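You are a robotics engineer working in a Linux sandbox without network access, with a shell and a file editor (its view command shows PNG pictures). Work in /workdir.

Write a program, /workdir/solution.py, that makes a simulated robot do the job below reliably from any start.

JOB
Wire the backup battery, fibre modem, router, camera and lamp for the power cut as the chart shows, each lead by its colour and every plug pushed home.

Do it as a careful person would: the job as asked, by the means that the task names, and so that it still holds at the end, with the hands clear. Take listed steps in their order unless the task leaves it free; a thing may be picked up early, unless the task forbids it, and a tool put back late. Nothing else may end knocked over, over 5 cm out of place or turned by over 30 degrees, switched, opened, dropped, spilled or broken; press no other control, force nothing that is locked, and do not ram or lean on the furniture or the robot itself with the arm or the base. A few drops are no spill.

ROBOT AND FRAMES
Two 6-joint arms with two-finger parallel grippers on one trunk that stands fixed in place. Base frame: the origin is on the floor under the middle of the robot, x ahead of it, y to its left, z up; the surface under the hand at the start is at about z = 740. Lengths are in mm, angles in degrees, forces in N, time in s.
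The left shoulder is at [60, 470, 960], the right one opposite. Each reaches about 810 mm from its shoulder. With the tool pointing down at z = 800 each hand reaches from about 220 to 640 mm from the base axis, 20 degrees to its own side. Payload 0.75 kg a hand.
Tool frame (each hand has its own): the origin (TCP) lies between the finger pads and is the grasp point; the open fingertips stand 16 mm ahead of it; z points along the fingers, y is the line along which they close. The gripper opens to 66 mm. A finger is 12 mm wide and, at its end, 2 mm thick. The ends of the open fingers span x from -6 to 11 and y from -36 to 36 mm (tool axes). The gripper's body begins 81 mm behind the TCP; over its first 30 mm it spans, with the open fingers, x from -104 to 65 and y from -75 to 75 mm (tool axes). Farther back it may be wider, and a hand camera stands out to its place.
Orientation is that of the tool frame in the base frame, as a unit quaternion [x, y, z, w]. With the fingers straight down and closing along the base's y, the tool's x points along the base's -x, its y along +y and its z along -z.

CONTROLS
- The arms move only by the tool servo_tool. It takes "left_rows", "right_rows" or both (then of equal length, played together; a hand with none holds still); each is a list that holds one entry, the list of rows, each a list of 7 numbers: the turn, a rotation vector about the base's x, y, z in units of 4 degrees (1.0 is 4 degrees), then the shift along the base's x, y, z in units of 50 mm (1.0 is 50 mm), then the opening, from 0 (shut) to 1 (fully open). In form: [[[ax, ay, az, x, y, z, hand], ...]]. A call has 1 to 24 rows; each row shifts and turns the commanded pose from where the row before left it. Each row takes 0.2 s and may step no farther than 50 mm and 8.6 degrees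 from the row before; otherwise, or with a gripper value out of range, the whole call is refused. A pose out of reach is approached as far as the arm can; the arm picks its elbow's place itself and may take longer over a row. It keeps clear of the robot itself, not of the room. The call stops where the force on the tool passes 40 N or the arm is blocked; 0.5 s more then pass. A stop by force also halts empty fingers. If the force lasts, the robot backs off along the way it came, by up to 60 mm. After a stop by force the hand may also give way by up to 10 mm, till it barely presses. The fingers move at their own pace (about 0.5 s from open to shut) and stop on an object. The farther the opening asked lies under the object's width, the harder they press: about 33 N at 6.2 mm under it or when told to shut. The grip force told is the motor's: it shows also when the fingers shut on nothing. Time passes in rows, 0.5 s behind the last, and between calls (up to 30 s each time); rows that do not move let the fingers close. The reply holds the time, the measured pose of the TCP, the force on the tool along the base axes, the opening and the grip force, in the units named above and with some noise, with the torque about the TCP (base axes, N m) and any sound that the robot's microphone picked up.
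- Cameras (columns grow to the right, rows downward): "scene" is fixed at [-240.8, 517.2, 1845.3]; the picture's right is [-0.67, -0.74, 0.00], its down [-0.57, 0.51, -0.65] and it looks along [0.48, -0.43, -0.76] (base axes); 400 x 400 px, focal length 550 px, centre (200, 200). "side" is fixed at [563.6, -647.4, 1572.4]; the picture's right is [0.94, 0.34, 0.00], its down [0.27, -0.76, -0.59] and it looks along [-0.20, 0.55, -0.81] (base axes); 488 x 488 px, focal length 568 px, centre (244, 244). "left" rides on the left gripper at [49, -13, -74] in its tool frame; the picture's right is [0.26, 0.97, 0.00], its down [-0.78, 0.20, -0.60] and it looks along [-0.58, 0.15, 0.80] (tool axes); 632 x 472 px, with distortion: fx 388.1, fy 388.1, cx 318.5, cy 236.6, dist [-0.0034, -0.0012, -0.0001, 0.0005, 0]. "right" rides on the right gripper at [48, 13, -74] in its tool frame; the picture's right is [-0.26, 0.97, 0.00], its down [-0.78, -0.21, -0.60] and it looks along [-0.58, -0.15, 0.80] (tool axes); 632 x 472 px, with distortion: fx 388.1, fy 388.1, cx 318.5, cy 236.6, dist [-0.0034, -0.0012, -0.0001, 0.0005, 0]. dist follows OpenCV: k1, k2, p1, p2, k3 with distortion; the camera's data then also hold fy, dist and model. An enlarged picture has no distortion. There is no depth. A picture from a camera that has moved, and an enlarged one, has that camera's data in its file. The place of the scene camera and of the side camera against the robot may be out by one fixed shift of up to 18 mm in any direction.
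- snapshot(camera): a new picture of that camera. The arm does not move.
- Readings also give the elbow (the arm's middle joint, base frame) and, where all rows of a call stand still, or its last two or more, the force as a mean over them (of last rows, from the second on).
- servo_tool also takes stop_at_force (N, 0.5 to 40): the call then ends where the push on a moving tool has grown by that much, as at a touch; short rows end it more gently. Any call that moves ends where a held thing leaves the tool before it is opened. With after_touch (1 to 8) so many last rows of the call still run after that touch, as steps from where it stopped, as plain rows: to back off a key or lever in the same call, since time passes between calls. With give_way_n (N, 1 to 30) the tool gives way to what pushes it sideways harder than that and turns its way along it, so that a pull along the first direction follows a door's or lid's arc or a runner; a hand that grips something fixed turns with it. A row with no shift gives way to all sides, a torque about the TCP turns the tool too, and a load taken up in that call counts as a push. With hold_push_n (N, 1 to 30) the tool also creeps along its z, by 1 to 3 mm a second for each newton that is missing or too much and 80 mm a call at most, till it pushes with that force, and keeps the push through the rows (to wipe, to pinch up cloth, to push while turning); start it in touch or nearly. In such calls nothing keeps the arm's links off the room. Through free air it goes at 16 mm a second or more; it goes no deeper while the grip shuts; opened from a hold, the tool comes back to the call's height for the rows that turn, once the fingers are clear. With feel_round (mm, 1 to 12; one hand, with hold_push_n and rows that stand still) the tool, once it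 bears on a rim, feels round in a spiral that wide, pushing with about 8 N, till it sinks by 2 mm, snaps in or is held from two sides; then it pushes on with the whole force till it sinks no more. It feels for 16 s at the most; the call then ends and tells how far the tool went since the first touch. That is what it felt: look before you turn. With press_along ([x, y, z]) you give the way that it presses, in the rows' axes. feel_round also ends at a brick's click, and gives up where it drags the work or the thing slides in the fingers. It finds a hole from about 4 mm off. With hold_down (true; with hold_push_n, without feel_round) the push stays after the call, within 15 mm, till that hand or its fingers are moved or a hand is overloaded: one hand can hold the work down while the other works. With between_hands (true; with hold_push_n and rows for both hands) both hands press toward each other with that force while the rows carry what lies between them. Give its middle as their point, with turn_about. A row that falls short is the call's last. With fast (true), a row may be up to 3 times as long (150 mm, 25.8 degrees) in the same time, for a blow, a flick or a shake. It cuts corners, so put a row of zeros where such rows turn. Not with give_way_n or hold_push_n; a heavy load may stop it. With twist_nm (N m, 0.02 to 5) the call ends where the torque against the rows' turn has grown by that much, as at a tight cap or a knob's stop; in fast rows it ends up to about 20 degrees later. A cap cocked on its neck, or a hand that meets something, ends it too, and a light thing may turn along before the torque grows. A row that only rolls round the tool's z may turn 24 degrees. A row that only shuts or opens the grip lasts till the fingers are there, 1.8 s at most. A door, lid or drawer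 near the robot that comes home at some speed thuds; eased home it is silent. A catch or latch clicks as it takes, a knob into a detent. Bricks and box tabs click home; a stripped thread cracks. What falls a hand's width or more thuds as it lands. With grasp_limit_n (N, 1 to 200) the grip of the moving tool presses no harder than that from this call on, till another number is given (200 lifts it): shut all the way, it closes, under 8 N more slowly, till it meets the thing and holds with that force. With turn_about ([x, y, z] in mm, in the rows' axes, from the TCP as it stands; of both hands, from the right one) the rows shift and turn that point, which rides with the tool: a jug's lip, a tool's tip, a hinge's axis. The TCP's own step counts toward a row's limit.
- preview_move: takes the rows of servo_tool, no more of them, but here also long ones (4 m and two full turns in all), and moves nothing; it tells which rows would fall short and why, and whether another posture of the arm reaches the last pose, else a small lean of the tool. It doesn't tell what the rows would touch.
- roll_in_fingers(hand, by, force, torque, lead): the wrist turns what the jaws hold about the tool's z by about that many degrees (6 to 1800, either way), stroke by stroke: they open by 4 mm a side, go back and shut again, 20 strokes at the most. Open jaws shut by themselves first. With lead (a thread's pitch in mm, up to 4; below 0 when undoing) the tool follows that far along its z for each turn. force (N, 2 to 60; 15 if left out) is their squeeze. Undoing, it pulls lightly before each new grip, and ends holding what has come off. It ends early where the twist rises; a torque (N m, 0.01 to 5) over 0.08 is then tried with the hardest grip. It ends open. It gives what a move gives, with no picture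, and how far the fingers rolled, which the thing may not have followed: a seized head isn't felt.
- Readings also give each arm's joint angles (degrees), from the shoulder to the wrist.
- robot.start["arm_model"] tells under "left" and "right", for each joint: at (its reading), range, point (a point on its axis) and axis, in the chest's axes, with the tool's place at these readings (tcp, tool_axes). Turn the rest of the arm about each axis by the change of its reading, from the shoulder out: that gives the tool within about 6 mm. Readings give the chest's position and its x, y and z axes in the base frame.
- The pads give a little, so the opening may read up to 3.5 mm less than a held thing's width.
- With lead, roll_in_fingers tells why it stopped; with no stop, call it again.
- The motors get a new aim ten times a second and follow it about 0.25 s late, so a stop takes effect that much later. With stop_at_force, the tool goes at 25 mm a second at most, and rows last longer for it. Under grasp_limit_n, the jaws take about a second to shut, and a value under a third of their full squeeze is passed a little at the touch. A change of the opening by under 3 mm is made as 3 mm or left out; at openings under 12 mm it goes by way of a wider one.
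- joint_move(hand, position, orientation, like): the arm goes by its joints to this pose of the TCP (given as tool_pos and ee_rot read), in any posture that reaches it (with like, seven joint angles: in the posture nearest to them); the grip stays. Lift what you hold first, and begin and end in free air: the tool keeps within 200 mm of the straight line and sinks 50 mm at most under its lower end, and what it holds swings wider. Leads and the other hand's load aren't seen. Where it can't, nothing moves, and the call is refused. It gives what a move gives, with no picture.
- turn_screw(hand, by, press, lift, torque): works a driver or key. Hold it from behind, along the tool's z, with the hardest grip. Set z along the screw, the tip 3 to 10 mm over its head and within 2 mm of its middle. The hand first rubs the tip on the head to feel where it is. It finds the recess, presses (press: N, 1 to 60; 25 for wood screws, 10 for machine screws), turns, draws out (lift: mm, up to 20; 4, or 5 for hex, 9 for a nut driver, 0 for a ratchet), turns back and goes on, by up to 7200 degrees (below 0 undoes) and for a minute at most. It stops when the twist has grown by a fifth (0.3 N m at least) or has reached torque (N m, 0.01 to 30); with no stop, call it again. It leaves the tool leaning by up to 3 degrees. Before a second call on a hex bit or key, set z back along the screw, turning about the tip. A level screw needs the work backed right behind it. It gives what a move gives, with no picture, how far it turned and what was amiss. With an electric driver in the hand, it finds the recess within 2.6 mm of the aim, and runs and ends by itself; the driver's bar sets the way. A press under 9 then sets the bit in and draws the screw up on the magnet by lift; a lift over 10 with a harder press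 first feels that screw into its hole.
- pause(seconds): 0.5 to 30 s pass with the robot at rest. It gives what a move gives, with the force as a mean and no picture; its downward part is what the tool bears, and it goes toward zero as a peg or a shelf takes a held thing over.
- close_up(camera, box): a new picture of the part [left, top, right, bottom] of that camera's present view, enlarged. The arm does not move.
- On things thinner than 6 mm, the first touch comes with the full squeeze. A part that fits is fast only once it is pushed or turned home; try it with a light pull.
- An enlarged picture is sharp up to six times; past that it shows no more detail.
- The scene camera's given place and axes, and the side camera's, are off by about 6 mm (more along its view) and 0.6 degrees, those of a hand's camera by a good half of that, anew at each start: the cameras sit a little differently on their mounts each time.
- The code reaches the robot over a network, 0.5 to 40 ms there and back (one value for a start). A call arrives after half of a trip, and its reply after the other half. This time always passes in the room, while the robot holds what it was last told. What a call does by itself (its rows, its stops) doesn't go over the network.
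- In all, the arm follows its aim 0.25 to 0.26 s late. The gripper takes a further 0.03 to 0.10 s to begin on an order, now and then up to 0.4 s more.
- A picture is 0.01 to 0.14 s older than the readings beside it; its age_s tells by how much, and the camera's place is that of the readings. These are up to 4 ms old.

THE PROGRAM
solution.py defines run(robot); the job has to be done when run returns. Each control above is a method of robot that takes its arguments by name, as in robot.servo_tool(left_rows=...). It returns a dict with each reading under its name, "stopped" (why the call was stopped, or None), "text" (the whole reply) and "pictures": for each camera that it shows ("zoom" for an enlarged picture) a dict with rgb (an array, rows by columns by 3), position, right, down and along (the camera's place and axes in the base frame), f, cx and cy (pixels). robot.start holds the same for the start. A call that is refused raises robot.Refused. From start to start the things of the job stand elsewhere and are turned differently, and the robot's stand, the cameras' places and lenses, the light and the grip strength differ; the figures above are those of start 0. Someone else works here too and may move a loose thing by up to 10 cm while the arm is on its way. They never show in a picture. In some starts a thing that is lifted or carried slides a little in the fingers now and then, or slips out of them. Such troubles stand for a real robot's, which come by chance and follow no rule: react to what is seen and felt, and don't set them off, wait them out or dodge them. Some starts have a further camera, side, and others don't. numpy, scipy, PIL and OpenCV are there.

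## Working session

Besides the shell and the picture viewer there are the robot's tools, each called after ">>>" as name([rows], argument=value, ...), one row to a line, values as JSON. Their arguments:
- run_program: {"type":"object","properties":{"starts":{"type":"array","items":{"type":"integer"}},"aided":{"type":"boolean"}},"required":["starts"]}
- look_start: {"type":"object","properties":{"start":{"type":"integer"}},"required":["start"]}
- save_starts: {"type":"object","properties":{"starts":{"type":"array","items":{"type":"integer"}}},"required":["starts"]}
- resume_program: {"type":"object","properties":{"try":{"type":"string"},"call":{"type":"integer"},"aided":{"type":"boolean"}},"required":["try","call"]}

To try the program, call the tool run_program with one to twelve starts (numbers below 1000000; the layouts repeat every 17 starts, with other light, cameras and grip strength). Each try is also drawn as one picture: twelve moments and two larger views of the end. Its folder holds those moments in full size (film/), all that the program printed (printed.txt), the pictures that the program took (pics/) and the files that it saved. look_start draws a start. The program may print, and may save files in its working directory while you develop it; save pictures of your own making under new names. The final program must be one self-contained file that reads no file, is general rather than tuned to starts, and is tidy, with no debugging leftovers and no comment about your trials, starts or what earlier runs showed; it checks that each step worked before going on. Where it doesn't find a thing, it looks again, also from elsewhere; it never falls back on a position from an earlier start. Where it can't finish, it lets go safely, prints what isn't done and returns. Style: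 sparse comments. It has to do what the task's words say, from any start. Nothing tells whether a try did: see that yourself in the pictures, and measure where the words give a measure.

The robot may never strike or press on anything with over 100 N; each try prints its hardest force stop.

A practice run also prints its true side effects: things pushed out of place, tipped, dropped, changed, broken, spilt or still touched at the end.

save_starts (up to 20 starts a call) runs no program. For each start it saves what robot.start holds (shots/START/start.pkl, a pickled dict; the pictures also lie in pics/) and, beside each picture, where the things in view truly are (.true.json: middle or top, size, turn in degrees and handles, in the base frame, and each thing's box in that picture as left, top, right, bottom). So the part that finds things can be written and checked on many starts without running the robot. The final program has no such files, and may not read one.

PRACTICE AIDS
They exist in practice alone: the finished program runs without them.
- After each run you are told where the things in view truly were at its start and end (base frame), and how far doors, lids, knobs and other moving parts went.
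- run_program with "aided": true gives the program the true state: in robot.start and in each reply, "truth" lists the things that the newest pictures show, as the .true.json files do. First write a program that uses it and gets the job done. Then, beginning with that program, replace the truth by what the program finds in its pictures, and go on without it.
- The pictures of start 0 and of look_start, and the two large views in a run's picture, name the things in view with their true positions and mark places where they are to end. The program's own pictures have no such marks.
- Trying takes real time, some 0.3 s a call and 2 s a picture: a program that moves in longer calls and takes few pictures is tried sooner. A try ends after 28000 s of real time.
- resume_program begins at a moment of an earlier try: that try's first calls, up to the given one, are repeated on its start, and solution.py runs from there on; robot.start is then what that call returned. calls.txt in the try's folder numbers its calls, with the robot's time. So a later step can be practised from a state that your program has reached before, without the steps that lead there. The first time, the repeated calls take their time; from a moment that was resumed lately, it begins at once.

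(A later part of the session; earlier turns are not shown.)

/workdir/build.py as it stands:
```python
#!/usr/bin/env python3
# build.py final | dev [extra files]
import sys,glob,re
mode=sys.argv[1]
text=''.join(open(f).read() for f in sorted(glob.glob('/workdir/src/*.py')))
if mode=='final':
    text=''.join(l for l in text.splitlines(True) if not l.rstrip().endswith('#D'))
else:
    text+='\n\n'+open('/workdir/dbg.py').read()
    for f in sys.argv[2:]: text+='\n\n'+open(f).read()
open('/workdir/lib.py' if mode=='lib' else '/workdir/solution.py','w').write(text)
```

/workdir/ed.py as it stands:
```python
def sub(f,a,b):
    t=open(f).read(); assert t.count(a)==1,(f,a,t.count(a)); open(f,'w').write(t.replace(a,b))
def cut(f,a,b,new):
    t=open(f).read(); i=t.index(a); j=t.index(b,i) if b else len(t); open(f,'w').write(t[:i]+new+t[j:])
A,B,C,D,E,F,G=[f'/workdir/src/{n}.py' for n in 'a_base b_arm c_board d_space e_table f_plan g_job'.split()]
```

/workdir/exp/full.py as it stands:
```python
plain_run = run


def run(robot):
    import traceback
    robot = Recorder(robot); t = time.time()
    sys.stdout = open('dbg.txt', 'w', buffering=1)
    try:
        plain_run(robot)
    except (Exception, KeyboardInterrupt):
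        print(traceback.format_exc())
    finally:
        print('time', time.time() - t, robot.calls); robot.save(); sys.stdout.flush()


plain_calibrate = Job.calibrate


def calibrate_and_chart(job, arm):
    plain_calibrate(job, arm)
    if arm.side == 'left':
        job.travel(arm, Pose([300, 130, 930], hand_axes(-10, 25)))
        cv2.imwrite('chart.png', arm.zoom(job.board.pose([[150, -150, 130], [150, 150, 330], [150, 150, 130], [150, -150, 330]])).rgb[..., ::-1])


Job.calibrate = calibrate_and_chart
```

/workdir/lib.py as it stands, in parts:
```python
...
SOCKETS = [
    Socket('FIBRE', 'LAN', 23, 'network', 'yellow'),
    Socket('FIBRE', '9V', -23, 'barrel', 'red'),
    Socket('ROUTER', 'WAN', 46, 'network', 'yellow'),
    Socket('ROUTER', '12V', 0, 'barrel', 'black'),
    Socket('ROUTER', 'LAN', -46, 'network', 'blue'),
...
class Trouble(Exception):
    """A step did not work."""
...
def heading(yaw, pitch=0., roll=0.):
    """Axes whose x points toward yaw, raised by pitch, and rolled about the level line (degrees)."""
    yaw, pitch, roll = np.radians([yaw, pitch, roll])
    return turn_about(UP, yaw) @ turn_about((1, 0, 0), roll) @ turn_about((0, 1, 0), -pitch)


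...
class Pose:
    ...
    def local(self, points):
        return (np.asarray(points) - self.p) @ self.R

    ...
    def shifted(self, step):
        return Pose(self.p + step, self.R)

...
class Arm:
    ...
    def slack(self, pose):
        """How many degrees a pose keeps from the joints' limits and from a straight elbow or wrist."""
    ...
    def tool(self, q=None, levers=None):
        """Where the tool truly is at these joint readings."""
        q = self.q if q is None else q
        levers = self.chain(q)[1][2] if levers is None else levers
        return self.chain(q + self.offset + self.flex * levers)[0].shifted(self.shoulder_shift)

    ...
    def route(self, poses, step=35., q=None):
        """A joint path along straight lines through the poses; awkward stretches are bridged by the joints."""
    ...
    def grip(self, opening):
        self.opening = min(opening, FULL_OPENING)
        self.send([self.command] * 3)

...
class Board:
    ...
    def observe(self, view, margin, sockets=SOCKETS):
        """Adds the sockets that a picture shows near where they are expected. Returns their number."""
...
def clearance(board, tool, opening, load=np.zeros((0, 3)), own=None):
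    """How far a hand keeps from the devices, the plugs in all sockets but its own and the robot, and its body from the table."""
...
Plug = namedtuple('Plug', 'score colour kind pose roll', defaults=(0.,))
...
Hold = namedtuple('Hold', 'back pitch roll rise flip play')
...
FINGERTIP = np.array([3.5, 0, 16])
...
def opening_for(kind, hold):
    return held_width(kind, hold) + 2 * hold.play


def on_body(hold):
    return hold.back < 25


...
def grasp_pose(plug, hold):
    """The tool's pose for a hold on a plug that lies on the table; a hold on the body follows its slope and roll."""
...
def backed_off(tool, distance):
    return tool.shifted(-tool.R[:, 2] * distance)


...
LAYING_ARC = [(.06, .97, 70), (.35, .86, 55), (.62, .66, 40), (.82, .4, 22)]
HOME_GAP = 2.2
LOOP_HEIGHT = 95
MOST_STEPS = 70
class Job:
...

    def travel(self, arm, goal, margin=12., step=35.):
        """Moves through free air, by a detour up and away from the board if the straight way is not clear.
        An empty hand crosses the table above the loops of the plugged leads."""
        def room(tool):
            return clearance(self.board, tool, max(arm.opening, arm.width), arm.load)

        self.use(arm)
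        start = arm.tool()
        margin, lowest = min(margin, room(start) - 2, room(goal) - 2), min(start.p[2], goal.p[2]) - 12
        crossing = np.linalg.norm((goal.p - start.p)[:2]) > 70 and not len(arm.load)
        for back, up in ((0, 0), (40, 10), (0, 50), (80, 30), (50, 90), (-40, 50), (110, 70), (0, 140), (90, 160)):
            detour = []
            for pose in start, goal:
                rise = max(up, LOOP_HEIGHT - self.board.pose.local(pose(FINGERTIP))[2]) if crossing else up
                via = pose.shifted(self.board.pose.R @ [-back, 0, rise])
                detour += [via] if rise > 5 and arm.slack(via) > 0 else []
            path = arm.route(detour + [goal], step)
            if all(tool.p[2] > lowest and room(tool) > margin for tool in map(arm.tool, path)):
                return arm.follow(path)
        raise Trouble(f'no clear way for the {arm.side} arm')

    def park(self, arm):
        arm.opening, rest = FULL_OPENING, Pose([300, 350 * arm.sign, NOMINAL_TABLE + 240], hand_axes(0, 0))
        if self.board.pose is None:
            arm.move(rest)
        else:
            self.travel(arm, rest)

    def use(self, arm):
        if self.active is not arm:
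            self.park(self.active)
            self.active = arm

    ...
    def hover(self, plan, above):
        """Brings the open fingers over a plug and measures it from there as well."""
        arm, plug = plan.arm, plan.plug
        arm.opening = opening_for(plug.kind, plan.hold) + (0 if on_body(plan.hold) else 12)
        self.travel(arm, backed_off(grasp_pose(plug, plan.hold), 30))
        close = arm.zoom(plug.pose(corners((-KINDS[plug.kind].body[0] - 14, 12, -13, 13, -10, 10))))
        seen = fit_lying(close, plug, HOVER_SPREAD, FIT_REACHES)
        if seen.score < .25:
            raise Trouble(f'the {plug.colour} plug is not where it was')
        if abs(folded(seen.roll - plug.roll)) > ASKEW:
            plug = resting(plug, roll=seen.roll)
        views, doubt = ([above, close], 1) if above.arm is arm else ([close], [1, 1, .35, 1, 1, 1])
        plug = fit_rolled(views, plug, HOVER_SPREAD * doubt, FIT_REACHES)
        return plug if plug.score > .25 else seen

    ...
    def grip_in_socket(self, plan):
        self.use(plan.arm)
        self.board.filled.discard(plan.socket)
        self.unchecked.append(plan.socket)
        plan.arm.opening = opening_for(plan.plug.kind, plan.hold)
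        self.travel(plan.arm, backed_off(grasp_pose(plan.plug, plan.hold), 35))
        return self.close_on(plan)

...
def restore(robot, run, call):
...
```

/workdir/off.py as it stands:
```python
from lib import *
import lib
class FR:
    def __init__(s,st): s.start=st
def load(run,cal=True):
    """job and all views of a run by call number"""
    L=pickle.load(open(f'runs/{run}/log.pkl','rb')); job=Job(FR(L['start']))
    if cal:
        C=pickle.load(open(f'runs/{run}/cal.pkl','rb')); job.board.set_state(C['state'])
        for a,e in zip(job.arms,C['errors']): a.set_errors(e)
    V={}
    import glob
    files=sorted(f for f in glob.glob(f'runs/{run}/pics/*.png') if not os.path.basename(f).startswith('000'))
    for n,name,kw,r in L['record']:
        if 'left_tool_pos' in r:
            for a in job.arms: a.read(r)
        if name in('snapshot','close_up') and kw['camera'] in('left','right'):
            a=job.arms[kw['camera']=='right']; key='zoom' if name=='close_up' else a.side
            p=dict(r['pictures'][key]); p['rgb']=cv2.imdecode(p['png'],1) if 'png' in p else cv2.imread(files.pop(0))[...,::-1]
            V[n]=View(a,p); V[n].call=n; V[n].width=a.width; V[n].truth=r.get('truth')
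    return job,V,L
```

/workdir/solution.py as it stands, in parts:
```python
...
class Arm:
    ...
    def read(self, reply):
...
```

```bash
cd /workdir && cat src/c_board.py src/e_table.py
```

```text
LABEL_WIDTHS = {'LAN': 32.5, 'WAN': 37, '9V': 19, '12V': 28.5, '5V': 19, 'USB A': 36.5, 'USB B': 36.5}


def face_grid(face, left, right, top, bottom, scale):
    """Points on an upright plane, as the pixels of a picture seen from the front."""
    y, z = np.meshgrid(np.arange(left, right - 1e-6, -1 / scale), np.arange(top, bottom - 1e-6, -1 / scale))
    return face(np.stack([0 * y, y, z], -1))


def draw_socket(socket, scale, half_width, top, bottom):
    """What a socket and its label look like from the front."""
    device, kind, fine = DEVICES[socket.device], KINDS[socket.kind], 4
    grid = face_grid(Pose(np.zeros(3), np.eye(3)), half_width + 1, -half_width - 1, top + 1, bottom - 1, scale * fine)
    y, z = grid[..., 1], grid[..., 2]
    width, height = kind.mouth
    edge = np.hypot(y, z) - width / 2 if kind.round else np.maximum(abs(y) - width / 2, abs(z) - height / 2)
    image = np.select([edge < 0, edge < .8], [0, .9], device.shade)
    text = np.zeros((120, 500), np.uint8)
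    cv2.putText(text, socket.label, (20, 100), cv2.FONT_HERSHEY_SIMPLEX, 3, 1, 12)
    left, upper, columns, rows = cv2.boundingRect(text)
    column = left + columns * (.5 - y / LABEL_WIDTHS[socket.label])
    row = upper + rows * (.5 - (z - 17.5) / (8.8 if 'USB' in socket.label else 11.5))
    image[cv2.remap(text, column.astype(np.float32), row.astype(np.float32), cv2.INTER_NEAREST) > 0] = device.ink
    border = int(scale * fine)
    return cv2.GaussianBlur(image.astype(np.float32), (0, 0), fine * .4)[border:-border:fine, border:-border:fine]


def best_match(image, template):
    """The best correlation and its (column, row) to a fraction of a pixel."""
    scores = cv2.matchTemplate(image, template, cv2.TM_CCOEFF_NORMED)
    _, best, _, (column, row) = cv2.minMaxLoc(scores)
    if not (0 < column < scores.shape[1] - 1 and 0 < row < scores.shape[0] - 1):
        return 0., np.zeros(2)
    lines = scores[row, column - 1:column + 2], scores[row - 1:row + 2, column]
    return best, np.array([column, row]) + [(a - c) / (2 * min(a + c - 2 * b, -1e-9)) for a, b, c in lines]


def match_socket(view, socket, face, margin, likeness=.8):
    """Where a socket that is expected at the origin of face appears on that plane, or None."""
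    width, height = KINDS[socket.kind].mouth
    blur = [.7 / max(view.scale(face.p, face.R[:, k]), .01) for k in (1, 2)]
    if max(blur) > 1.6:
        return None
    with_label, mouth_alone = (20, 26, -8), (round(width / 2) + 3, round(height / 2) + 3, -round(height / 2) - 3)
    for box, reach, needed in [(with_label, margin, .62)] * (margin > 3) + [(mouth_alone, min(margin, 3), likeness)]:
        half, top, bottom = box
        template = cv2.GaussianBlur(draw_socket(socket, 4, *box), (0, 0), 4 * blur[0], sigmaY=4 * blur[1])
        image = view.sample(view.grey, face_grid(face, half + reach, -half - reach, top + reach, bottom - reach, 4))
        score, place = best_match(image, template)
        if score < needed:
            return None
        face = face.shifted(face.R @ [0, *(reach - place / 4)])
    return face.p


def search_devices(view):
    """Tries distances and slants for the router's and the battery's faces. Returns score, name and pose."""
    templates = {name: cv2.GaussianBlur(np.hstack([draw_socket(socket, 1, 23, 26, -8)[:, :-1] for socket in SOCKETS
                                                   if socket.device == name]), (0, 0), .8) for name in ('ROUTER', 'BACKUP')}
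    best, eye = (0, None, None), view.camera.p
    grain = np.random.default_rng(0).normal(0, 2, (121, 601)).astype(np.float32)
    for distance, yaw, roll in itertools.product(130 * 1.06 ** np.arange(20), (-9, -4.5, 0, 4.5, 9), (-8, -4, 0, 4, 8)):
        face = Pose([eye[0] + distance, eye[1], NOMINAL_TABLE + SOCKET_HEIGHT], heading(yaw, 0, roll))
        image = view.sample(view.grey, face_grid(face, 300, -300, 70, -50, 1)) + grain
        for name, template in templates.items():
            score, (column, row) = best_match(image, template)
            if score > best[0]:
                best = score, name, Pose(face([0, 300 - column - template.shape[1] / 2, 70 - row - 26]), face.R)
    return best


class Board:
    """The board's pose, found together with the errors of the arms from many sightings of its sockets."""

    def __init__(self, arms):
        self.arms, self.sightings, self.filled = arms, [], set()
        self.pose, self.state = None, np.zeros(5 + len(DEVICES))

    def set_state(self, state):
        """x, y, z, yaw and roll of the board, then each device's shift along it."""
        self.state = state
        self.pose = Pose(state[:3], heading(state[3], 0, state[4]))

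    def mouth(self, socket):
        y = place_of(socket) + self.state[5 + list(DEVICES).index(socket.device)]
        return Pose(self.pose([0, y, SOCKET_HEIGHT]), self.pose.R)

    def find(self, view):
        """Searches a picture for the router or the backup battery, with no knowledge of where they are."""
        score, name, face = search_devices(view)
        print('find', view.arm.side, name, score, face and face.p, face and face.yaw)  #D
        if score < .5:
            return False
        places = {socket: match_socket(view, socket, face.shifted(face.R[:, 1] * socket.y), 6, .68)
                  for socket in SOCKETS if socket.device == name}
        found = [(view, socket, view.pixels(place)) for socket, place in places.items() if place is not None]
        if len(found) < 3:
            return False
        if self.pose is None:
            self.set_state(np.r_[face([0, -DEVICES[name].y, -SOCKET_HEIGHT]), face.yaw, np.zeros(1 + len(DEVICES))])
        self.sightings += found
        self.adjust()
        return True

    def observe(self, view, margin, sockets=SOCKETS):
        """Adds the sockets that a picture shows near where they are expected. Returns their number."""
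        known = {socket for seen, socket, _ in self.sightings if seen is view}
        count = len(known)
        for socket in sockets:
            mouth = self.mouth(socket)
            inside = view.sample(np.ones_like(view.grey), mouth.p[None, None])[0, 0] > .9
            place = match_socket(view, socket, mouth, margin) if inside and socket not in known else None
            if place is not None:
                self.sightings.append((view, socket, view.pixels(place)))
                count += 1
        return count

    def adjust(self):
        views = list({id(view): view for view, _, _ in self.sightings}.values())
        groups = [[(SOCKETS.index(socket), pixel) for seen, socket, pixel in self.sightings if seen is view] for view in views]
        groups = [(np.array([index for index, _ in group]), np.array([pixel for _, pixel in group])) for group in groups]
        count = len(ARM_ERRORS)
        spread = np.r_[ARM_ERRORS, ARM_ERRORS, [1e4, 1e4, 3, 1e4, .15], [1.] * len(DEVICES)]
        usual = np.zeros(len(spread))
        usual[2 * count + 2] = NOMINAL_TABLE

        def apply(x):
            for k, arm in enumerate(self.arms):
                arm.set_errors(x[count * k:count * (k + 1)])
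            self.set_state(x[2 * count:])
            for view in views:
                view.update()

        def misses(x):
            apply(x)
            mouths = np.array([self.mouth(socket).p for socket in SOCKETS])
            errors = np.vstack([(view.pixels(mouths[index]) - pixels) * view.arm.lens.focal / view.lens.focal / .5
                                for view, (index, pixels) in zip(views, groups)])
            softened = errors / (1 + (errors ** 2).sum(1, keepdims=True) / 9) ** .25
            return np.r_[softened.ravel(), (x - usual) / spread]

        start = np.concatenate([arm.errors for arm in self.arms] + [self.state])
        fit = least_squares(misses, start, method='lm', xtol=1e-4, ftol=1e-3)
        apply(fit.x)
        self.fit = fit  #D


COLOURS = list(LEAD_LENGTHS)
UNSEEN, SHADED, BARE = -3, -2, -1
ROUNDING = 1.5
WOOD_TINT = np.float32([1, .58, .32])
HELD_SPREAD = np.array([1.2, .4, .7, 2, 3, 1.5])
LYING_SPREAD = np.array([3, 3, 1.5, 3, 3, 8])
HOVER_SPREAD = np.array([2, 2, 2, 4, 5, 4])
SEATED_SPREAD = np.array([6, .8, .5, 1, 2, 3])
FIT_REACHES = (4, 2.5, 1.5, .8)
ZONE = (-278, -3, -500, 410)


def disc(radius):
    return cv2.getStructuringElement(cv2.MORPH_ELLIPSE, (2 * radius + 1,) * 2)


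def zone_grid(height):
    x, y = np.meshgrid(np.arange(ZONE[0], ZONE[1]), np.arange(ZONE[2], ZONE[3]), indexing='ij')
    return np.stack([x, y, np.full(x.shape, height)], -1).astype(float)


def colourfulness(rgb, colour, wood):
    """Above zero where a pixel is more like a lead of that colour than like wood of that brightness."""
    red, green, blue = np.moveaxis(np.log(rgb + 8.), -1, 0)
    light = red - np.log(wood + 8.)
    if colour == 'black':
        return np.minimum(-light - .6, np.minimum(.5 + red - green, .5 + red - blue))
    if colour == 'white':
        return np.minimum(np.minimum(blue - red + .5, light - .1), np.minimum(.2 + red - green, .25 + red - blue))
    if colour == 'yellow':
        overexposed = rgb[..., 1] > 246
        return np.minimum(np.minimum(green - blue - np.where(overexposed, .2, .65), .29 - abs(red - green)), light + .1)
    if colour == 'red':
        return np.minimum(red - green - 1, light + .4)
    return np.minimum(blue - red - .35, blue - green) if colour == 'blue' else np.minimum(green - red - .2, green - blue)


def label_table(view, board, most_slant=1.5):
    """A picture as a map of the table at 1 mm a cell: the index of a lead's colour, BARE or UNSEEN."""
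    grid = board.pose(zone_grid(5))
    rgb = view.sample(view.rgb, grid).astype(np.float32)
    free = 1 - view.finger_mask(1.5)
    for socket in board.filled:
        around = board.mouth(socket)(corners((-34, 0, -11, 11, -8, 8)))
        if view.camera.local(around)[:, 2].min() > 20:
            cv2.fillConvexPoly(free, cv2.convexHull(view.pixels(around).round().astype(np.int32)), 0)
    free[:2] = free[-2:] = free[:, :2] = free[:, -2:] = 0
    ray = grid - view.camera.p
    seen = (view.sample(free, grid) > 0) & (np.linalg.norm(ray, axis=-1) < most_slant * -ray[..., 2])
    seen &= grid[..., 0] > ROBOT_BODY[1] + 15
    red = rgb[..., 0] + 8
    wooden, wood = (seen & like_wood(rgb)).astype(np.float32), np.full(red.shape, view.wood + 8, np.float32)
    for size in (30, 9):
        wooden *= red > .6 * wood
        wood = (cv2.GaussianBlur(red * wooden, (0, 0), size) + wood * .02) / (cv2.GaussianBlur(wooden, (0, 0), size) + .02)
    scores = np.array([colourfulness(rgb, colour, wood - 8) for colour in COLOURS])
    labels = np.where(seen, np.where(scores.max(0) > 0, scores.argmax(0), BARE), UNSEEN).astype(np.int8)
    contrast, black = np.linalg.norm(rgb - wood[..., None] * WOOD_TINT, axis=-1), labels == COLOURS.index('black')
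    brightness = rgb.max(-1)
    for index in range(len(COLOURS)):
        own = labels == index
        labels[own & ~black & (brightness < .42 * cv2.dilate(brightness * own, disc(4)))] = SHADED
        labels[own & (contrast < .5 * cv2.dilate(contrast * own, disc(2)))] = BARE
    distance = cv2.distanceTransform(((labels < 0) | black).astype(np.uint8), cv2.DIST_L2, 3)
    redness = np.where(black, red / (rgb[..., 2] + 8), 9).astype(np.float32)
    neutral = cv2.dilate(cv2.erode((redness < 1.8).astype(np.uint8), np.ones((2, 2))), disc(1)) > 0
    brown = cv2.erode(redness, disc(3)) > 2.3
    labels[black & ((distance < 4.5) & ~neutral | (distance < 11.5) & brown)] = SHADED
    return labels


def plug_template(kind, yaw, radius):
    """Weights for a plug seen from above, about the middle of its body: positive on it, negative around it."""
    length, width, _ = KINDS[kind].body
    x, y = np.mgrid[-radius:radius + 1, -radius:radius + 1]
    along, across = np.moveaxis(np.stack([x, y], -1) @ heading(yaw)[:2, :2], -1, 0)
    behind = -along - length / 2
    body = (abs(along) < length / 2) & (abs(across) < width / 2 + .5)
    tail = (behind >= 0) & (behind < 16) & (abs(across) < np.where(behind < 10, 3, 2))
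    around = (abs(across) < width / 2 + 7) & (along < length / 2 + 14) & (behind < 12) & ~body & ~tail
    around &= (along < 0) | (abs(across) > KINDS[kind].tip[1] / 2 + 1) | (along > length / 2 + KINDS[kind].tip[0] + 1)
    ahead = (along > length / 2 + 2) & (along < length / 2 + 16) & (abs(across) < 3)
    flanks = body & (abs(across) > 3)
    parts = (.75, flanks), (.25, tail), (-1, around), (-.1, ahead)
    return sum(weight * part / part.sum() for weight, part in parts).astype(np.float32)


# pose: at the body's front face, with x along the plug; roll: how far the plug is rolled about that x from lying flat
Plug = namedtuple('Plug', 'score colour kind pose roll', defaults=(0.,))


def height_of(plug):
    _, width, height = KINDS[plug.kind].body
    return width * abs(np.sin(np.radians(plug.roll))) + height * abs(np.cos(np.radians(plug.roll)))


def resting(plug, **changes):
    """A plug of another kind or roll in the same place on the table."""
    other = plug._replace(**changes)
    return other._replace(pose=plug.pose.shifted(UP * (height_of(other) - height_of(plug)) / 2))


def find_plugs(labels, colour, board, radius=30):
    """The plugs of one colour on a map, best first."""
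    own = labels == COLOURS.index(colour)
    doubtful = (labels == UNSEEN) | (labels >= 0) | ((labels == SHADED) & (colour == 'black'))
    evidence = np.pad(np.where(own, 1, .3 * doubtful).astype(np.float32), radius + 8, constant_values=.3)
    thick = cv2.morphologyEx(own.astype(np.uint8), cv2.MORPH_OPEN, disc(3))
    fullness = cv2.blur(thick.astype(np.float32), (13, 13))
    kinds, found = {socket.kind for socket in SOCKETS if socket.colour == colour}, []
    templates = {(kind, yaw): plug_template(kind, yaw, radius) for kind in kinds for yaw in range(-180, 180, 6)}
    for _ in range(12):
        row, column = np.unravel_index(fullness.argmax(), fullness.shape)
        if fullness[row, column] < .4:
            break
        cv2.circle(fullness, (int(column), int(row)), 14, 0, -1)
        patch = evidence[row:row + 2 * radius + 17, column:column + 2 * radius + 17]
        matches = {key: cv2.minMaxLoc(cv2.matchTemplate(patch, template, cv2.TM_CCORR)) for key, template in templates.items()}
        (kind, yaw), (_, score, _, (right, down)) = max(matches.items(), key=lambda match: match[1][1])
        length, _, height = KINDS[kind].body
        middle = Pose([row + down - 8 + ZONE[0], column + right - 8 + ZONE[2], height / 2], heading(yaw))
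        found.append(Plug(score, colour, kind, board.pose @ middle.shifted(middle.R[:, 0] * length / 2)))
    found.sort(key=lambda plug: -plug.score)
    return [plug for k, plug in enumerate(found) if plug.score > .5 and all(apart(plug, other) for other in found[:k])]


def apart(one, other):
    offset = other.pose.local(one.pose([-11, 0, 0])) + [11, 0, 0]
    return abs(offset[0]) > 19 or abs(offset[1]) > 10


def plug_parts(kind):
    """The vertices of a plug's body and of its boot; x points along the plug from the body's front face."""
    (length, width, height), rounding = KINDS[kind].body, ROUNDING
    angles = np.linspace(0, 2 * np.pi, 32, endpoint=False) + .01
    ring = np.c_[0 * angles, np.cos(angles), np.sin(angles)]
    core = (ring if KINDS[kind].round else np.sign(ring)) * [0, width / 2 - rounding, height / 2 - rounding]
    body = [core + rounding * np.cos(slope) * ring + [end + way * rounding * (np.sin(slope) - 1), 0, 0]
            for end, way in ((0, 1), (-length, -1)) for slope in np.radians([0, 30, 60, 90])]
    return np.vstack(body), np.vstack([ring * 3.5 - [length, 0, 0], ring * 2.5 - [length + 10, 0, 0]])


def outline(view, pose, kind):
    """Points on a plug's visible outline, in its own frame, and the outward directions there in the picture."""
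    parts = plug_parts(kind)
    pixels = [view.pixels(pose(part)).astype(np.float32) for part in parts]
    scale, points, normals = view.lens.focal[0] / view.camera.local(pose.p)[2], [], []
    for k, part in enumerate(parts):
        order = cv2.convexHull(pixels[k], returnPoints=False)[:, 0]
        order = np.r_[order, order[0]]
        steps = np.diff(pixels[k][order], axis=0)
        way = np.r_[0, np.cumsum(np.linalg.norm(steps, axis=1))]
        stops = np.arange(0, way[-1], .7 * scale)
        places = np.transpose([np.interp(stops, way, coordinate) for coordinate in part[order].T])
        tangents = steps[np.searchsorted(way, stops, 'right') - 1]
        other = cv2.convexHull(pixels[1 - k])
        free = np.array([cv2.pointPolygonTest(other, tuple(pixel), True) < -.8 * scale for pixel in view.pixels(pose(places))])
        free &= places[:, 0] > -KINDS[kind].body[0] - 9
        points.append(places[free])
        normals.append(tangents[free, ::-1] * [1, -1])
    normals = np.vstack(normals)
    return np.vstack(points), normals / np.linalg.norm(normals, axis=1, keepdims=True), scale


def find_edges(view, pose, colour, kind, reach):
    """Looks across a plug's outline, up to reach mm, for the place where its colour ends."""
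    points, normals, scale = outline(view, pose, kind)
    pixels, step = view.pixels(pose(points)), max(.08, .4 / scale)
    side = int(max(.5, 2 / scale) / step)
    offsets = np.arange(-int(reach / step) - side, int(reach / step) + side + 1) * step
    lines = (pixels[:, None] + normals[:, None] * offsets[:, None] * scale).astype(np.float32)
    fingers = view.finger_mask(.3, (1, -1) if colour == 'black' else (1,))
    hidden = cv2.remap(fingers, lines, None, cv2.INTER_NEAREST, borderValue=1)
    smooth = cv2.GaussianBlur(view.rgb.astype(np.float32), (0, 0), max(.7, .12 * scale))
    profiles = cv2.remap(smooth, lines, None, cv2.INTER_LINEAR)
    likeness = np.tanh(colourfulness(profiles, colour, view.wood) / .25)
    slope = np.linalg.norm(np.gradient(np.sqrt(profiles + 8), axis=1), axis=2)
    drop = likeness[:, :-2 * side] - likeness[:, 2 * side:]
    drop[likeness[:, :-2 * side] < -.3] = 0
    merit = np.clip(drop, 0, .8) * slope[:, side:-side] * (1 - .5 * (offsets[side:-side] / reach) ** 2)
    rows, best = np.arange(len(points)), merit.argmax(1) + side
    visible = hidden[:, len(offsets) // 2] == 0
    found = visible & (drop[rows, best - side] > .35) & (hidden[rows, best] == 0)
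    before, peak, after = (slope[rows, best + k] for k in (-1, 0, 1))
    shift = offsets[best] + step * np.clip((before - after) / (2 * np.minimum(before + after - 2 * peak, -1e-6)), -1, 1)
    return points[found], normals[found] / scale, (pixels + normals * shift[:, None] * scale)[found], visible.sum()


def fit_plug(views, plug, spread, reaches=FIT_REACHES, first_change=np.zeros(6)):
    """Fits a plug's outline in the pictures. Spread tells how well it is known beforehand (mm and degrees about its
    middle); the new score is the share of its outline that is seen in place."""
    middle, change = Pose([-KINDS[plug.kind].body[0] / 2, 0, 0], np.eye(3)), np.zeros(6)
    roll = Pose(np.zeros(3), heading(0, 0, plug.roll))

    def moved(change):
        return plug.pose @ middle.varied(first_change + change) @ middle.inverse()

    def gaps(change):
        pose = moved(change) @ roll
        return [((view.pixels(pose(points)) - places) * normals).sum(1)
                for view, (points, normals, places, _) in zip(views, edges)]

    def misses(change):
        errors = np.concatenate(gaps(change)) / (.2 * reach)
        return np.r_[.5 * errors / np.sqrt(1 + errors ** 2), change / spread]

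    for reach in reaches:
        edges = [find_edges(view, moved(change) @ roll, plug.colour, plug.kind, reach) for view in views]
        change = least_squares(misses, change, x_scale=spread, xtol=1e-3, ftol=1e-4).x
    score = min((abs(gap) < .45).sum() / max(edge[3], 20) for gap, edge in zip(gaps(change), edges))
    show_fit(views, plug._replace(score=score, pose=moved(change)), first_change + change, edges)  #D
    return plug._replace(score=score, pose=moved(change))


def fit_rolled(views, plug, spread, reaches):
    """Fits a plug on the table together with its roll."""
    if KINDS[plug.kind].round:
        return fit_plug(views, plug, spread, reaches)
    fitted = fit_plug(views, plug, np.r_[spread[:3], 4 if abs(plug.roll) < 10 else 12, spread[4:]], reaches)
    tilt = np.degrees(np.arctan2(*fitted.pose.R[2, 1:]))
    return fitted._replace(pose=fitted.pose.varied(np.r_[0, 0, 0, -tilt, 0, 0]), roll=folded(plug.roll + tilt))


def fit_lying(view, plug, spread, reaches):
    """Fits a plug on the table. Unless it plainly lies flat, other rolls are tried, as their outlines are much alike."""
    best = fit_rolled([view], plug, spread, reaches)
    for roll in (0, 90, 40, -40):
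        enough, margin = (.7, .15) if abs(best.roll) < ASKEW else (.92, .04)
        if best.score < enough and not KINDS[plug.kind].round and abs(folded(roll - plug.roll)) > 15:
            other = fit_rolled([view], resting(plug, roll=roll), spread, reaches)
            best = other if other.score > (max(best.score + margin, .55) if roll else best.score) else best
    return best


def fit_held(view, plug):
    """Fits a plug between the fingers, where it may sit askew or have slid."""
    best = plug._replace(score=-1)
    for shift, pitch in ((0, 0), (3, 0), (-3, 0), (0, 10), (0, -10)):
        if best.score < .9:
            other = fit_plug([view], best, HELD_SPREAD, (3, 2, 1.2, .8), np.array([shift, 0, 0, 0, pitch, 0]))
            best = other if other.score > best.score + .06 else best
    return best
```

```bash
cd /workdir && ls runs/06[7]*/chart.png runs/071*/chart.png 2>/dev/null | wc -l && python3 - <<'E'
import cv2,glob,numpy as np
fs=sorted(glob.glob('runs/067*/chart.png'))[-5:]+sorted(glob.glob('runs/071*/chart.png'),key=lambda f:int(f.split('start')[1].split('/')[0]))
ims=[]
for f in fs:
    im=cv2.imread(f)[::-1,::-1]; im=cv2.resize(im,(380,284),interpolation=cv2.INTER_AREA); s=int(f.split('start')[1].split('/')[0]); cv2.putText(im,f'{s} L{s%17}',(4,16),0,.6,(255,0,255),2); ims.append(im)
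while len(ims)%4: ims.append(ims[0]*0)
cv2.imwrite('v/a.png',np.vstack([np.hstack(ims[i:i+4]) for i in range(0,len(ims),4)]))
E
```

```text
24
```

View /workdir/v/a.png

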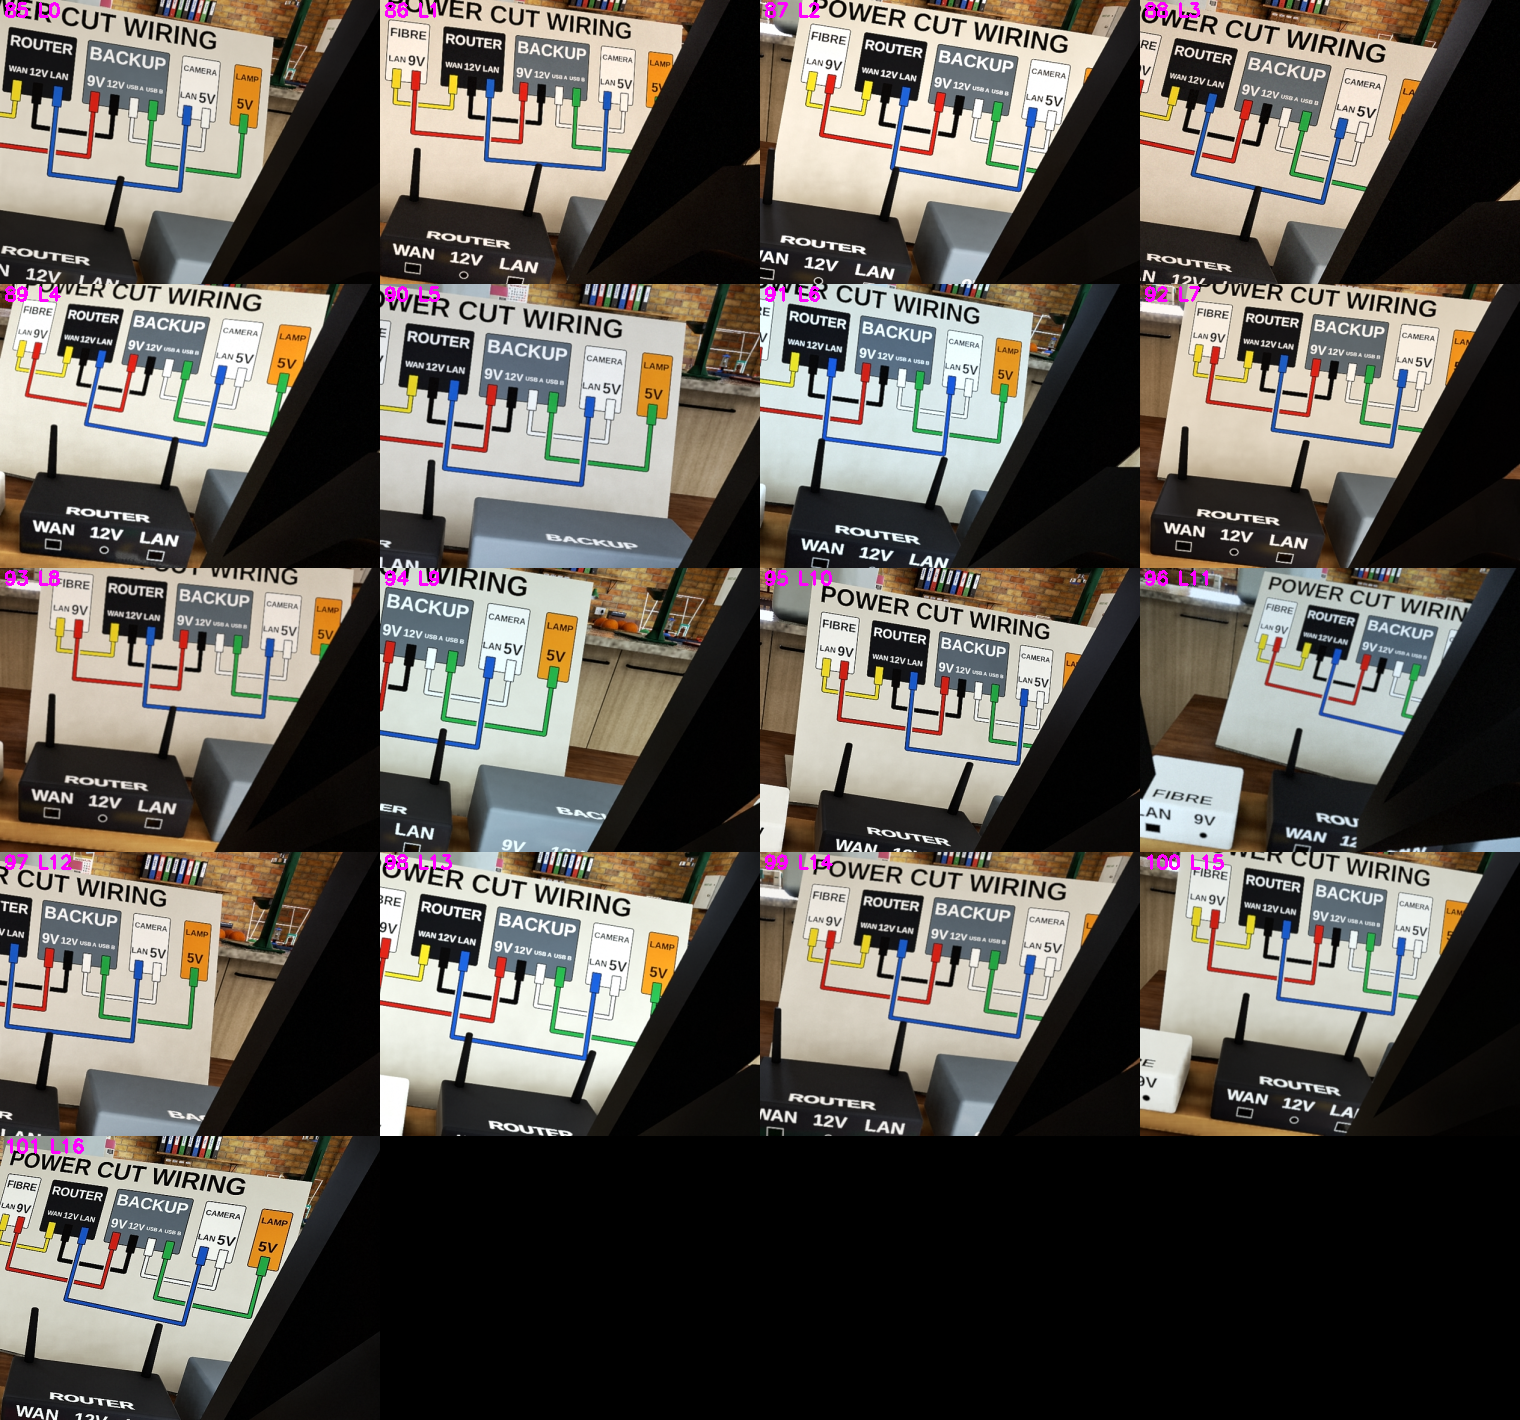

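```bash
cd /workdir && cat > t81.py <<'E'
from ed import *
cut(G,"    def travel(self, arm, goal","    def park(self, arm):",'''    def travel(self, arm, goal, margin=12., step=35.):
        """Moves through free air, by a detour up and away from the board if the straight way is not clear.
        An empty hand crosses the table above the loops of the plugged leads."""
        def room(tool):
            return clearance(self.board, tool, max(arm.opening, arm.width), arm.load)

        def clear(tool, growth):
            needed = (least + growth * np.linalg.norm(tool.p - end) for end, least in ends)
            return tool.p[2] > min(start.p[2], goal.p[2]) - 12 and room(tool) > min(margin, *needed)

        self.use(arm)
        start, empty = arm.tool(), not len(arm.load)
        ends = [(pose.p, room(pose) - 2) for pose in (start, goal)]
        crossing = empty and np.linalg.norm((goal.p - start.p)[:2]) > 70
        for growth, (back, up) in itertools.product((.25, .1, 0) if empty else (0,), DETOURS):
            detour = []
            for pose in start, goal:
                rise = max(up, LOOP_HEIGHT - self.board.pose.local(pose(FINGERTIP))[2]) if crossing else up
                via = pose.shifted(self.board.pose.R @ [-back, 0, rise])
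                detour += [via] if max(rise, back) > 5 and arm.slack(via) > 0 else []
            path = arm.route(detour + [goal], step)
            if all(clear(tool, growth) for tool in map(arm.tool, path)):
                if back or up or growth < .25 * empty: print('   detour', back, up, growth, round(ends[0][1]), round(ends[1][1]))  #D
                return arm.follow(path)
        raise Trouble(f'no clear way for the {arm.side} arm')

''')
sub(G,"HOME_GAP = 2.2\n","# back from the board and up\nDETOURS = [(0, 0), (40, 10), (0, 50), (80, 30), (50, 90), (-40, 50), (110, 70), (0, 140), (90, 160)]\nHOME_GAP = 2.2\n")
E
PYTHONPATH=/workdir python3 t81.py && ./build.py lib && cat > t82.py <<'E'
from off import *
import glob,io,contextlib
# replay travel from each viewpoint pose to the hover pose, offline
class R:
    start=None; calls=0
run,ck=sys.argv[1],int(sys.argv[2])
job,_=restore(R(),run,ck); B=job.board.pose
L=pickle.load(open(f'runs/{run}/log.pkl','rb'))
arm=job.arms[1]; job.active=arm
m=[m for m in L['log'] if m[0]=='move' and m[1]==87][0]; arm.command,arm.q,arm.sag=m[3],m[4],m[5]; arm.width=66; arm.opening=25
plug=Plug(1,'white','usb-c',B@Pose([-47.4,-342.5,4.5],heading(-93)))
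goal=backed_off(grasp_pose(plug,Hold(12,30,0,.7,0,6)),30)
def follow(path):
    print([round(clearance(job.board,arm.tool(q),66)) for q in path]); print([round(clearance(job.board,arm.tool(q),25)) for q in path])
arm.follow=follow
print(clearance(job.board,goal,66),clearance(job.board,goal,25))
t=time.time(); job.travel(arm,goal); print(time.time()-t)
E
timeout 200 python3 t82.py 071_start95 85
```

```text
-2.9599425094755096 6.673833716318258
   detour 40 10 0.25 11 -5
[13, 34, 40, 40, 40, 40, 40, 40, 40, 40, 39, 38, 36, 34, 33, 31, 30, 27, 23, 6, -3]
[13, 34, 40, 40, 40, 40, 40, 40, 40, 40, 39, 38, 36, 34, 33, 31, 30, 27, 23, 8, 7]
0.08471512794494629
```

```bash
cd /workdir && cat > t81.py <<'E'
from ed import *
sub(G,"if max(rise, back) > 5 and","if rise > 5 and")
sub(G,"arm.opening = opening_for(plug.kind, plan.hold) + (0 if on_body(plan.hold) else 12)","arm.grip(opening_for(plug.kind, plan.hold) + (0 if on_body(plan.hold) else 12))")
sub(G,"plan.arm.opening = opening_for(plan.plug.kind, plan.hold)","plan.arm.grip(opening_for(plan.plug.kind, plan.hold))")
sub(C,'''    def observe(self, view, margin, sockets=SOCKETS):
        """Adds the sockets that a picture shows near where they are expected. Returns their number."""
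        known = {socket for seen, socket, _ in self.sightings if seen is view}
        count = len(known)
        for socket in sockets:''','''    def observe(self, view, margin):
        """Adds the sockets that a picture shows near where they are expected."""
        known = {socket for seen, socket, _ in self.sightings if seen is view}
        for socket in SOCKETS:''')
sub(C,'''                count += 1
        return count
''','')
E
PYTHONPATH=/workdir python3 t81.py && ./build.py lib && sed -i 's/arm.width=66/arm.width=25/' t82.py && timeout 200 python3 t82.py 071_start95 85; sed -n '/PLAN 9[0-9][0-9]/,$p' runs/071_start92/dbg.txt | grep -v 'push\|fit ' | cut -c1-200 | head -50
```

```text
-2.9599425094755096 6.673833716318258
   detour 40 10 0.1 11 5
[13, 34, 40, 40, 40, 40, 40, 40, 40, 40, 39, 38, 36, 34, 33, 31, 30, 27, 23, 6, -3]
[13, 34, 40, 40, 40, 40, 40, 40, 40, 40, 39, 38, 36, 34, 33, 31, 30, 27, 23, 8, 7]
0.32430386543273926
PLAN 951 Socket(device='ROUTER', label='LAN', y=-46, kind='network', colour='blue') 11 left (12, 25, 0, 0.7, 0, 6) None
  NOTE 955 1489.3 None ["left hand out of reach, approached as far as the arm can: row 1 (row 1: the arm would meet the robot's body; short by 5.0 mm and 0.0 degrees)"]
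TROUBLE 955 the left arm was held up: out of reach
   resync [ 0.31 -0.5  -0.32 -0.79  0.49 -0.35] [ 0.03 -0.37 -0.99  0.02  0.39  0.02] [-0.03  0.97  0.09 -0.02 -0.39 -0.02]
CHECKPOINT 973
   lead blue 1 []
TROUBLE 973 no loose plug can be taken
CHECKPOINT 988
   lead blue 2 [(0.85, 'network', -238.0, 244.0, 90)]
PLAN 990 Socket(device='ROUTER', label='LAN', y=-46, kind='network', colour='blue') 13 left (9, 30, 0, 0.7, 0, 6) None
  NOTE 994 1546.8 None ["left hand out of reach, approached as far as the arm can: row 1 (row 1: the arm would meet the robot's body; short by 8.0 mm and 0.0 degrees)"]
TROUBLE 994 the left arm was held up: out of reach
   resync [ 0.37 -0.94 -0.48  0.15 -0.17 -0.14] [ 0.01 -0.66 -0.62  0.   -0.13 -0.  ] [-0.01  1.26 -0.28 -0.    0.13  0.  ]
CHECKPOINT 1013
   lead blue 3 [(0.94, 'network', -239.0, 242.0, 90)]
PLAN 1016 Socket(device='ROUTER', label='LAN', y=-46, kind='network', colour='blue') 15 left (16, 20, 0, 0.7, 0, 6) None
  NOTE 1021 1589.3 None ["left hand out of reach, approached as far as the arm can: row 1 (row 1: the arm would meet the robot's body; short by 6.0 mm and 0.0 degrees)"]
TROUBLE 1021 the left arm was held up: out of reach
   resync [ 0.09 -0.77 -0.68 -0.26 -0.03 -0.49] [ 0.03 -0.25 -0.89 -0.02  0.21 -0.03] [-0.03  0.85 -0.01  0.02 -0.21  0.03]
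   gap -0.07917487563755714 FIBRE LAN -1
   gap -0.46951315926983983 FIBRE 9V 0
   gap 0.9264558190364728 ROUTER WAN 0
   gap -0.39476706932266065 ROUTER 12V -1
   gap 0.015480697322352707 BACKUP 9V 0
   gap -1.1619187750953635 BACKUP 12V 1
   gap -0.18189441200049597 BACKUP USB A -1
   gap -0.5817467400630834 BACKUP USB B 0
   gap 0.47528044277901704 CAMERA LAN 1
   gap 0.785992914247904 CAMERA 5V 1
   gap 0.6952722217395836 LAMP 5V -1
CHECKPOINT 1063
   lead blue 4 [(0.89, 'network', -239.0, 242.0, 90)]
PLAN 1063 Socket(device='CAMERA', label='LAN', y=23, kind='network', colour='blue') 19 right (12, 25, 0, 0.7, 0, 6) UNPLUG [-216.15  130.29    6.  ] [-180. -420.    6.]
   at grasp [ 0.02 -0.8   0.72] [-0.14  0.39  0.81]
   grip 12.8 14
  NOTE 1080 1673.6 None ['heard: pop']
   dangle [-140. -194.  170.] 14 20 (0, 0, 0, 0)
   dangle [-140. -194.  423.] 36 45 (0, 0, 0, 0)
   dangle [-140. -194.  563.] 54 60 (0, 0, 0, 0)
   dangle [-180. -420.  564.] 90 70 (0, 0, -15, 0)
   dangle [-182. -389.  504.] 90 70 (0, 0, -15, 0)
   dangle [-192. -241.  447.] 90 55 (0, 0, 0, 0)
   dangle [-201. -103.  345.] 90 40 (0, 0, 0, 0)
   dangle [-208.   -0.  211.] 90 22 (0, 0, 0, 0)
   share 0.0
   share 0.0
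   share 0.0
   gap None CAMERA LAN None
CHECKPOINT 1120
   lead blue 0 [(0.9, 'network', -216.0, 128.0, 90), (0.93, 'network', -176.0, -426.0, -96)]
```

```bash
cd /workdir && sed -n '/PLAN 131/,/PLAN 245/p' runs/071_start93/dbg.txt | grep -v 'push\|fit ' | cut -c1-200 | head -50; cat mp.py | head -20; python3 - <<'E'
import cv2,numpy as np
ims=[cv2.imread(f) for f in ['runs/071_start93/map0128.png','runs/071_start93/map0183.png','runs/071_start93/map0228.png'] ]
import glob; print(sorted(glob.glob('runs/071_start93/map0[012]*')))
ims=[cv2.imread(f) for f in sorted(glob.glob('runs/071_start93/map0[012]*'))[:4]]
cv2.imwrite('v/a.png',np.vstack(ims))
E
```

```text
PLAN 131 Socket(device='ROUTER', label='WAN', y=46, kind='network', colour='yellow') 2 left (12, 25, 0, 0.7, 0, 6) None
   at grasp [ 0.76 -0.29  0.02] [ 0.08 -0.3   0.47]
   grip 12.9 14
   plug at [-138.77  -30.46    6.44] in hand [-8.88  0.   17.59]
   held 0.97 [-1.32 -0.27  1.05] [-0.13 -3.81 -0.75]
   socket [-0.   -0.17 -0.23] 12.9
CHECKPOINT 147
   settled 0.623288541376898 [-2.85  0.18 -0.6 ] [ 0.24  0.52 -0.31]
  NOTE 163 303.4 None ['heard: snap']
   gap -0.6070571591768815 ROUTER WAN -1
CHECKPOINT 183
   lead yellow 0 []
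TROUBLE 183 no loose plug can be taken
CHECKPOINT 198
   lead yellow 1 []
TROUBLE 198 no loose plug can be taken
CHECKPOINT 213
   lead yellow 2 []
TROUBLE 213 no loose plug can be taken
CHECKPOINT 228
   lead yellow 3 []
TROUBLE 228 no loose plug can be taken
   gap -0.5301376538272586 ROUTER WAN -1
CHECKPOINT 245
   lead yellow 4 []
PLAN 245 Socket(device='ROUTER', label='WAN', y=46, kind='network', colour='yellow') 21 left (12, 25, 0, 0.7, 0, 6) UNPLUG [-140.  -30.    6.] [-160.  360.    6.]
import sys,glob,cv2,numpy as np
# mp.py cols scale run:i,j,k ... maps by index (negative allowed) or by call (c123)
cols,sc=int(sys.argv[1]),float(sys.argv[2]); ims=[]
for a in sys.argv[3:]:
    run,idx=a.split(':'); fs=sorted(glob.glob(f'runs/{run}/map*.png'))
    for i in idx.split(','):
        f=[f for f in fs if int(f[-8:-4])<=int(i[1:])][-1] if i[0]=='c' else fs[int(i)]
        im=cv2.resize(cv2.imread(f)[:250,40:-40],None,fx=sc,fy=sc,interpolation=cv2.INTER_AREA); cv2.putText(im,run.split('start')[1]+':'+f[-8:-4],(3,im.shape[0]-5),0,.45,(255,255,255)); ims.append(cv2.copyMakeBorder(im,0,2,0,2,0))
while len(ims)%cols: ims.append(ims[0]*0)
cv2.imwrite('v/a.png',np.vstack([np.hstack(ims[i:i+cols]) for i in range(0,len(ims),cols)]))
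['runs/071_start93/map0081.png', 'runs/071_start93/map0127.png', 'runs/071_start93/map0183.png', 'runs/071_start93/map0198.png', 'runs/071_start93/map0213.png', 'runs/071_start93/map0228.png', 'runs/071_start93/map0245.png'][ WARN:0@0.007] global loadsave.cpp:275 findDecoder imread_('runs/071_start93/map0128.png'): can't open/read file: check file path/integrity
```

View /workdir/v/a.png

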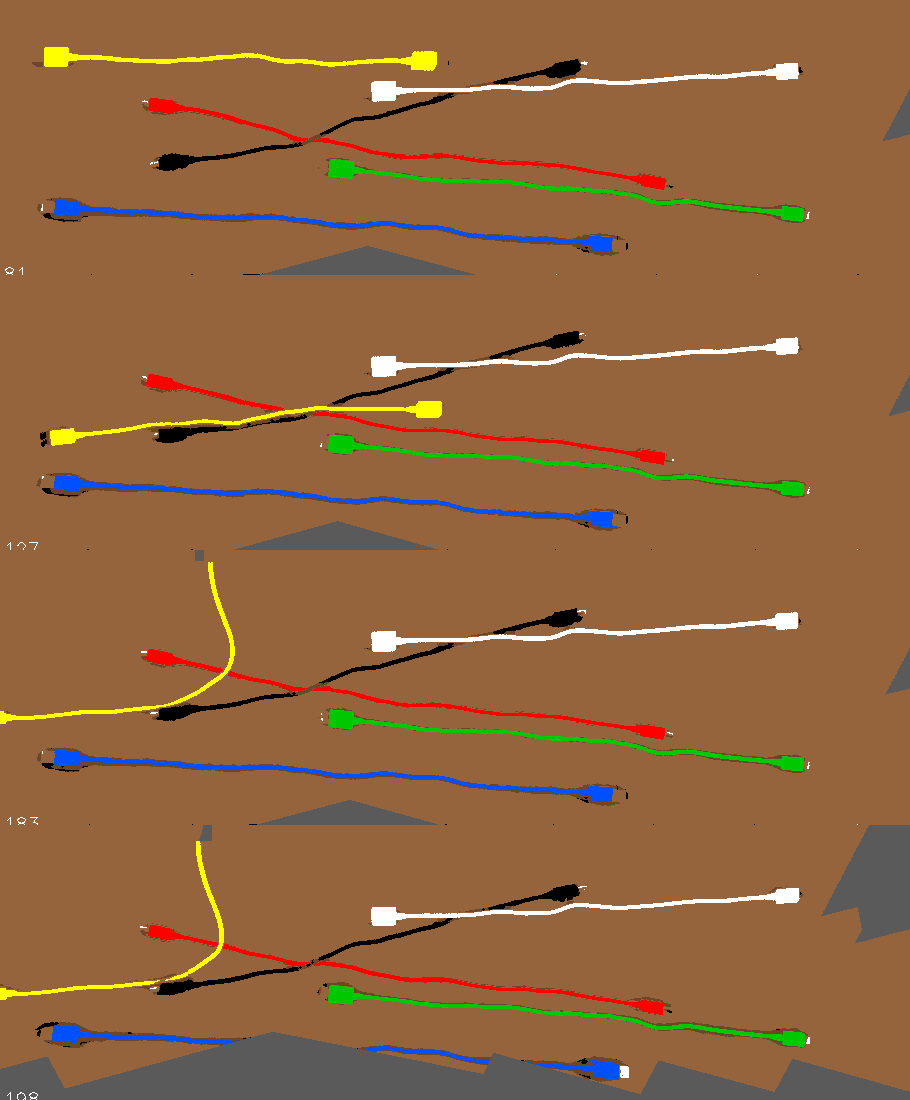

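```bash
cd /workdir && ./build.py dev exp/full.py && python3 -c "import ast;ast.parse(open('solution.py').read())" && df -h /workdir | tail -1
```

```text
/dev/vda        252G  6.2G   75G   8% /
```

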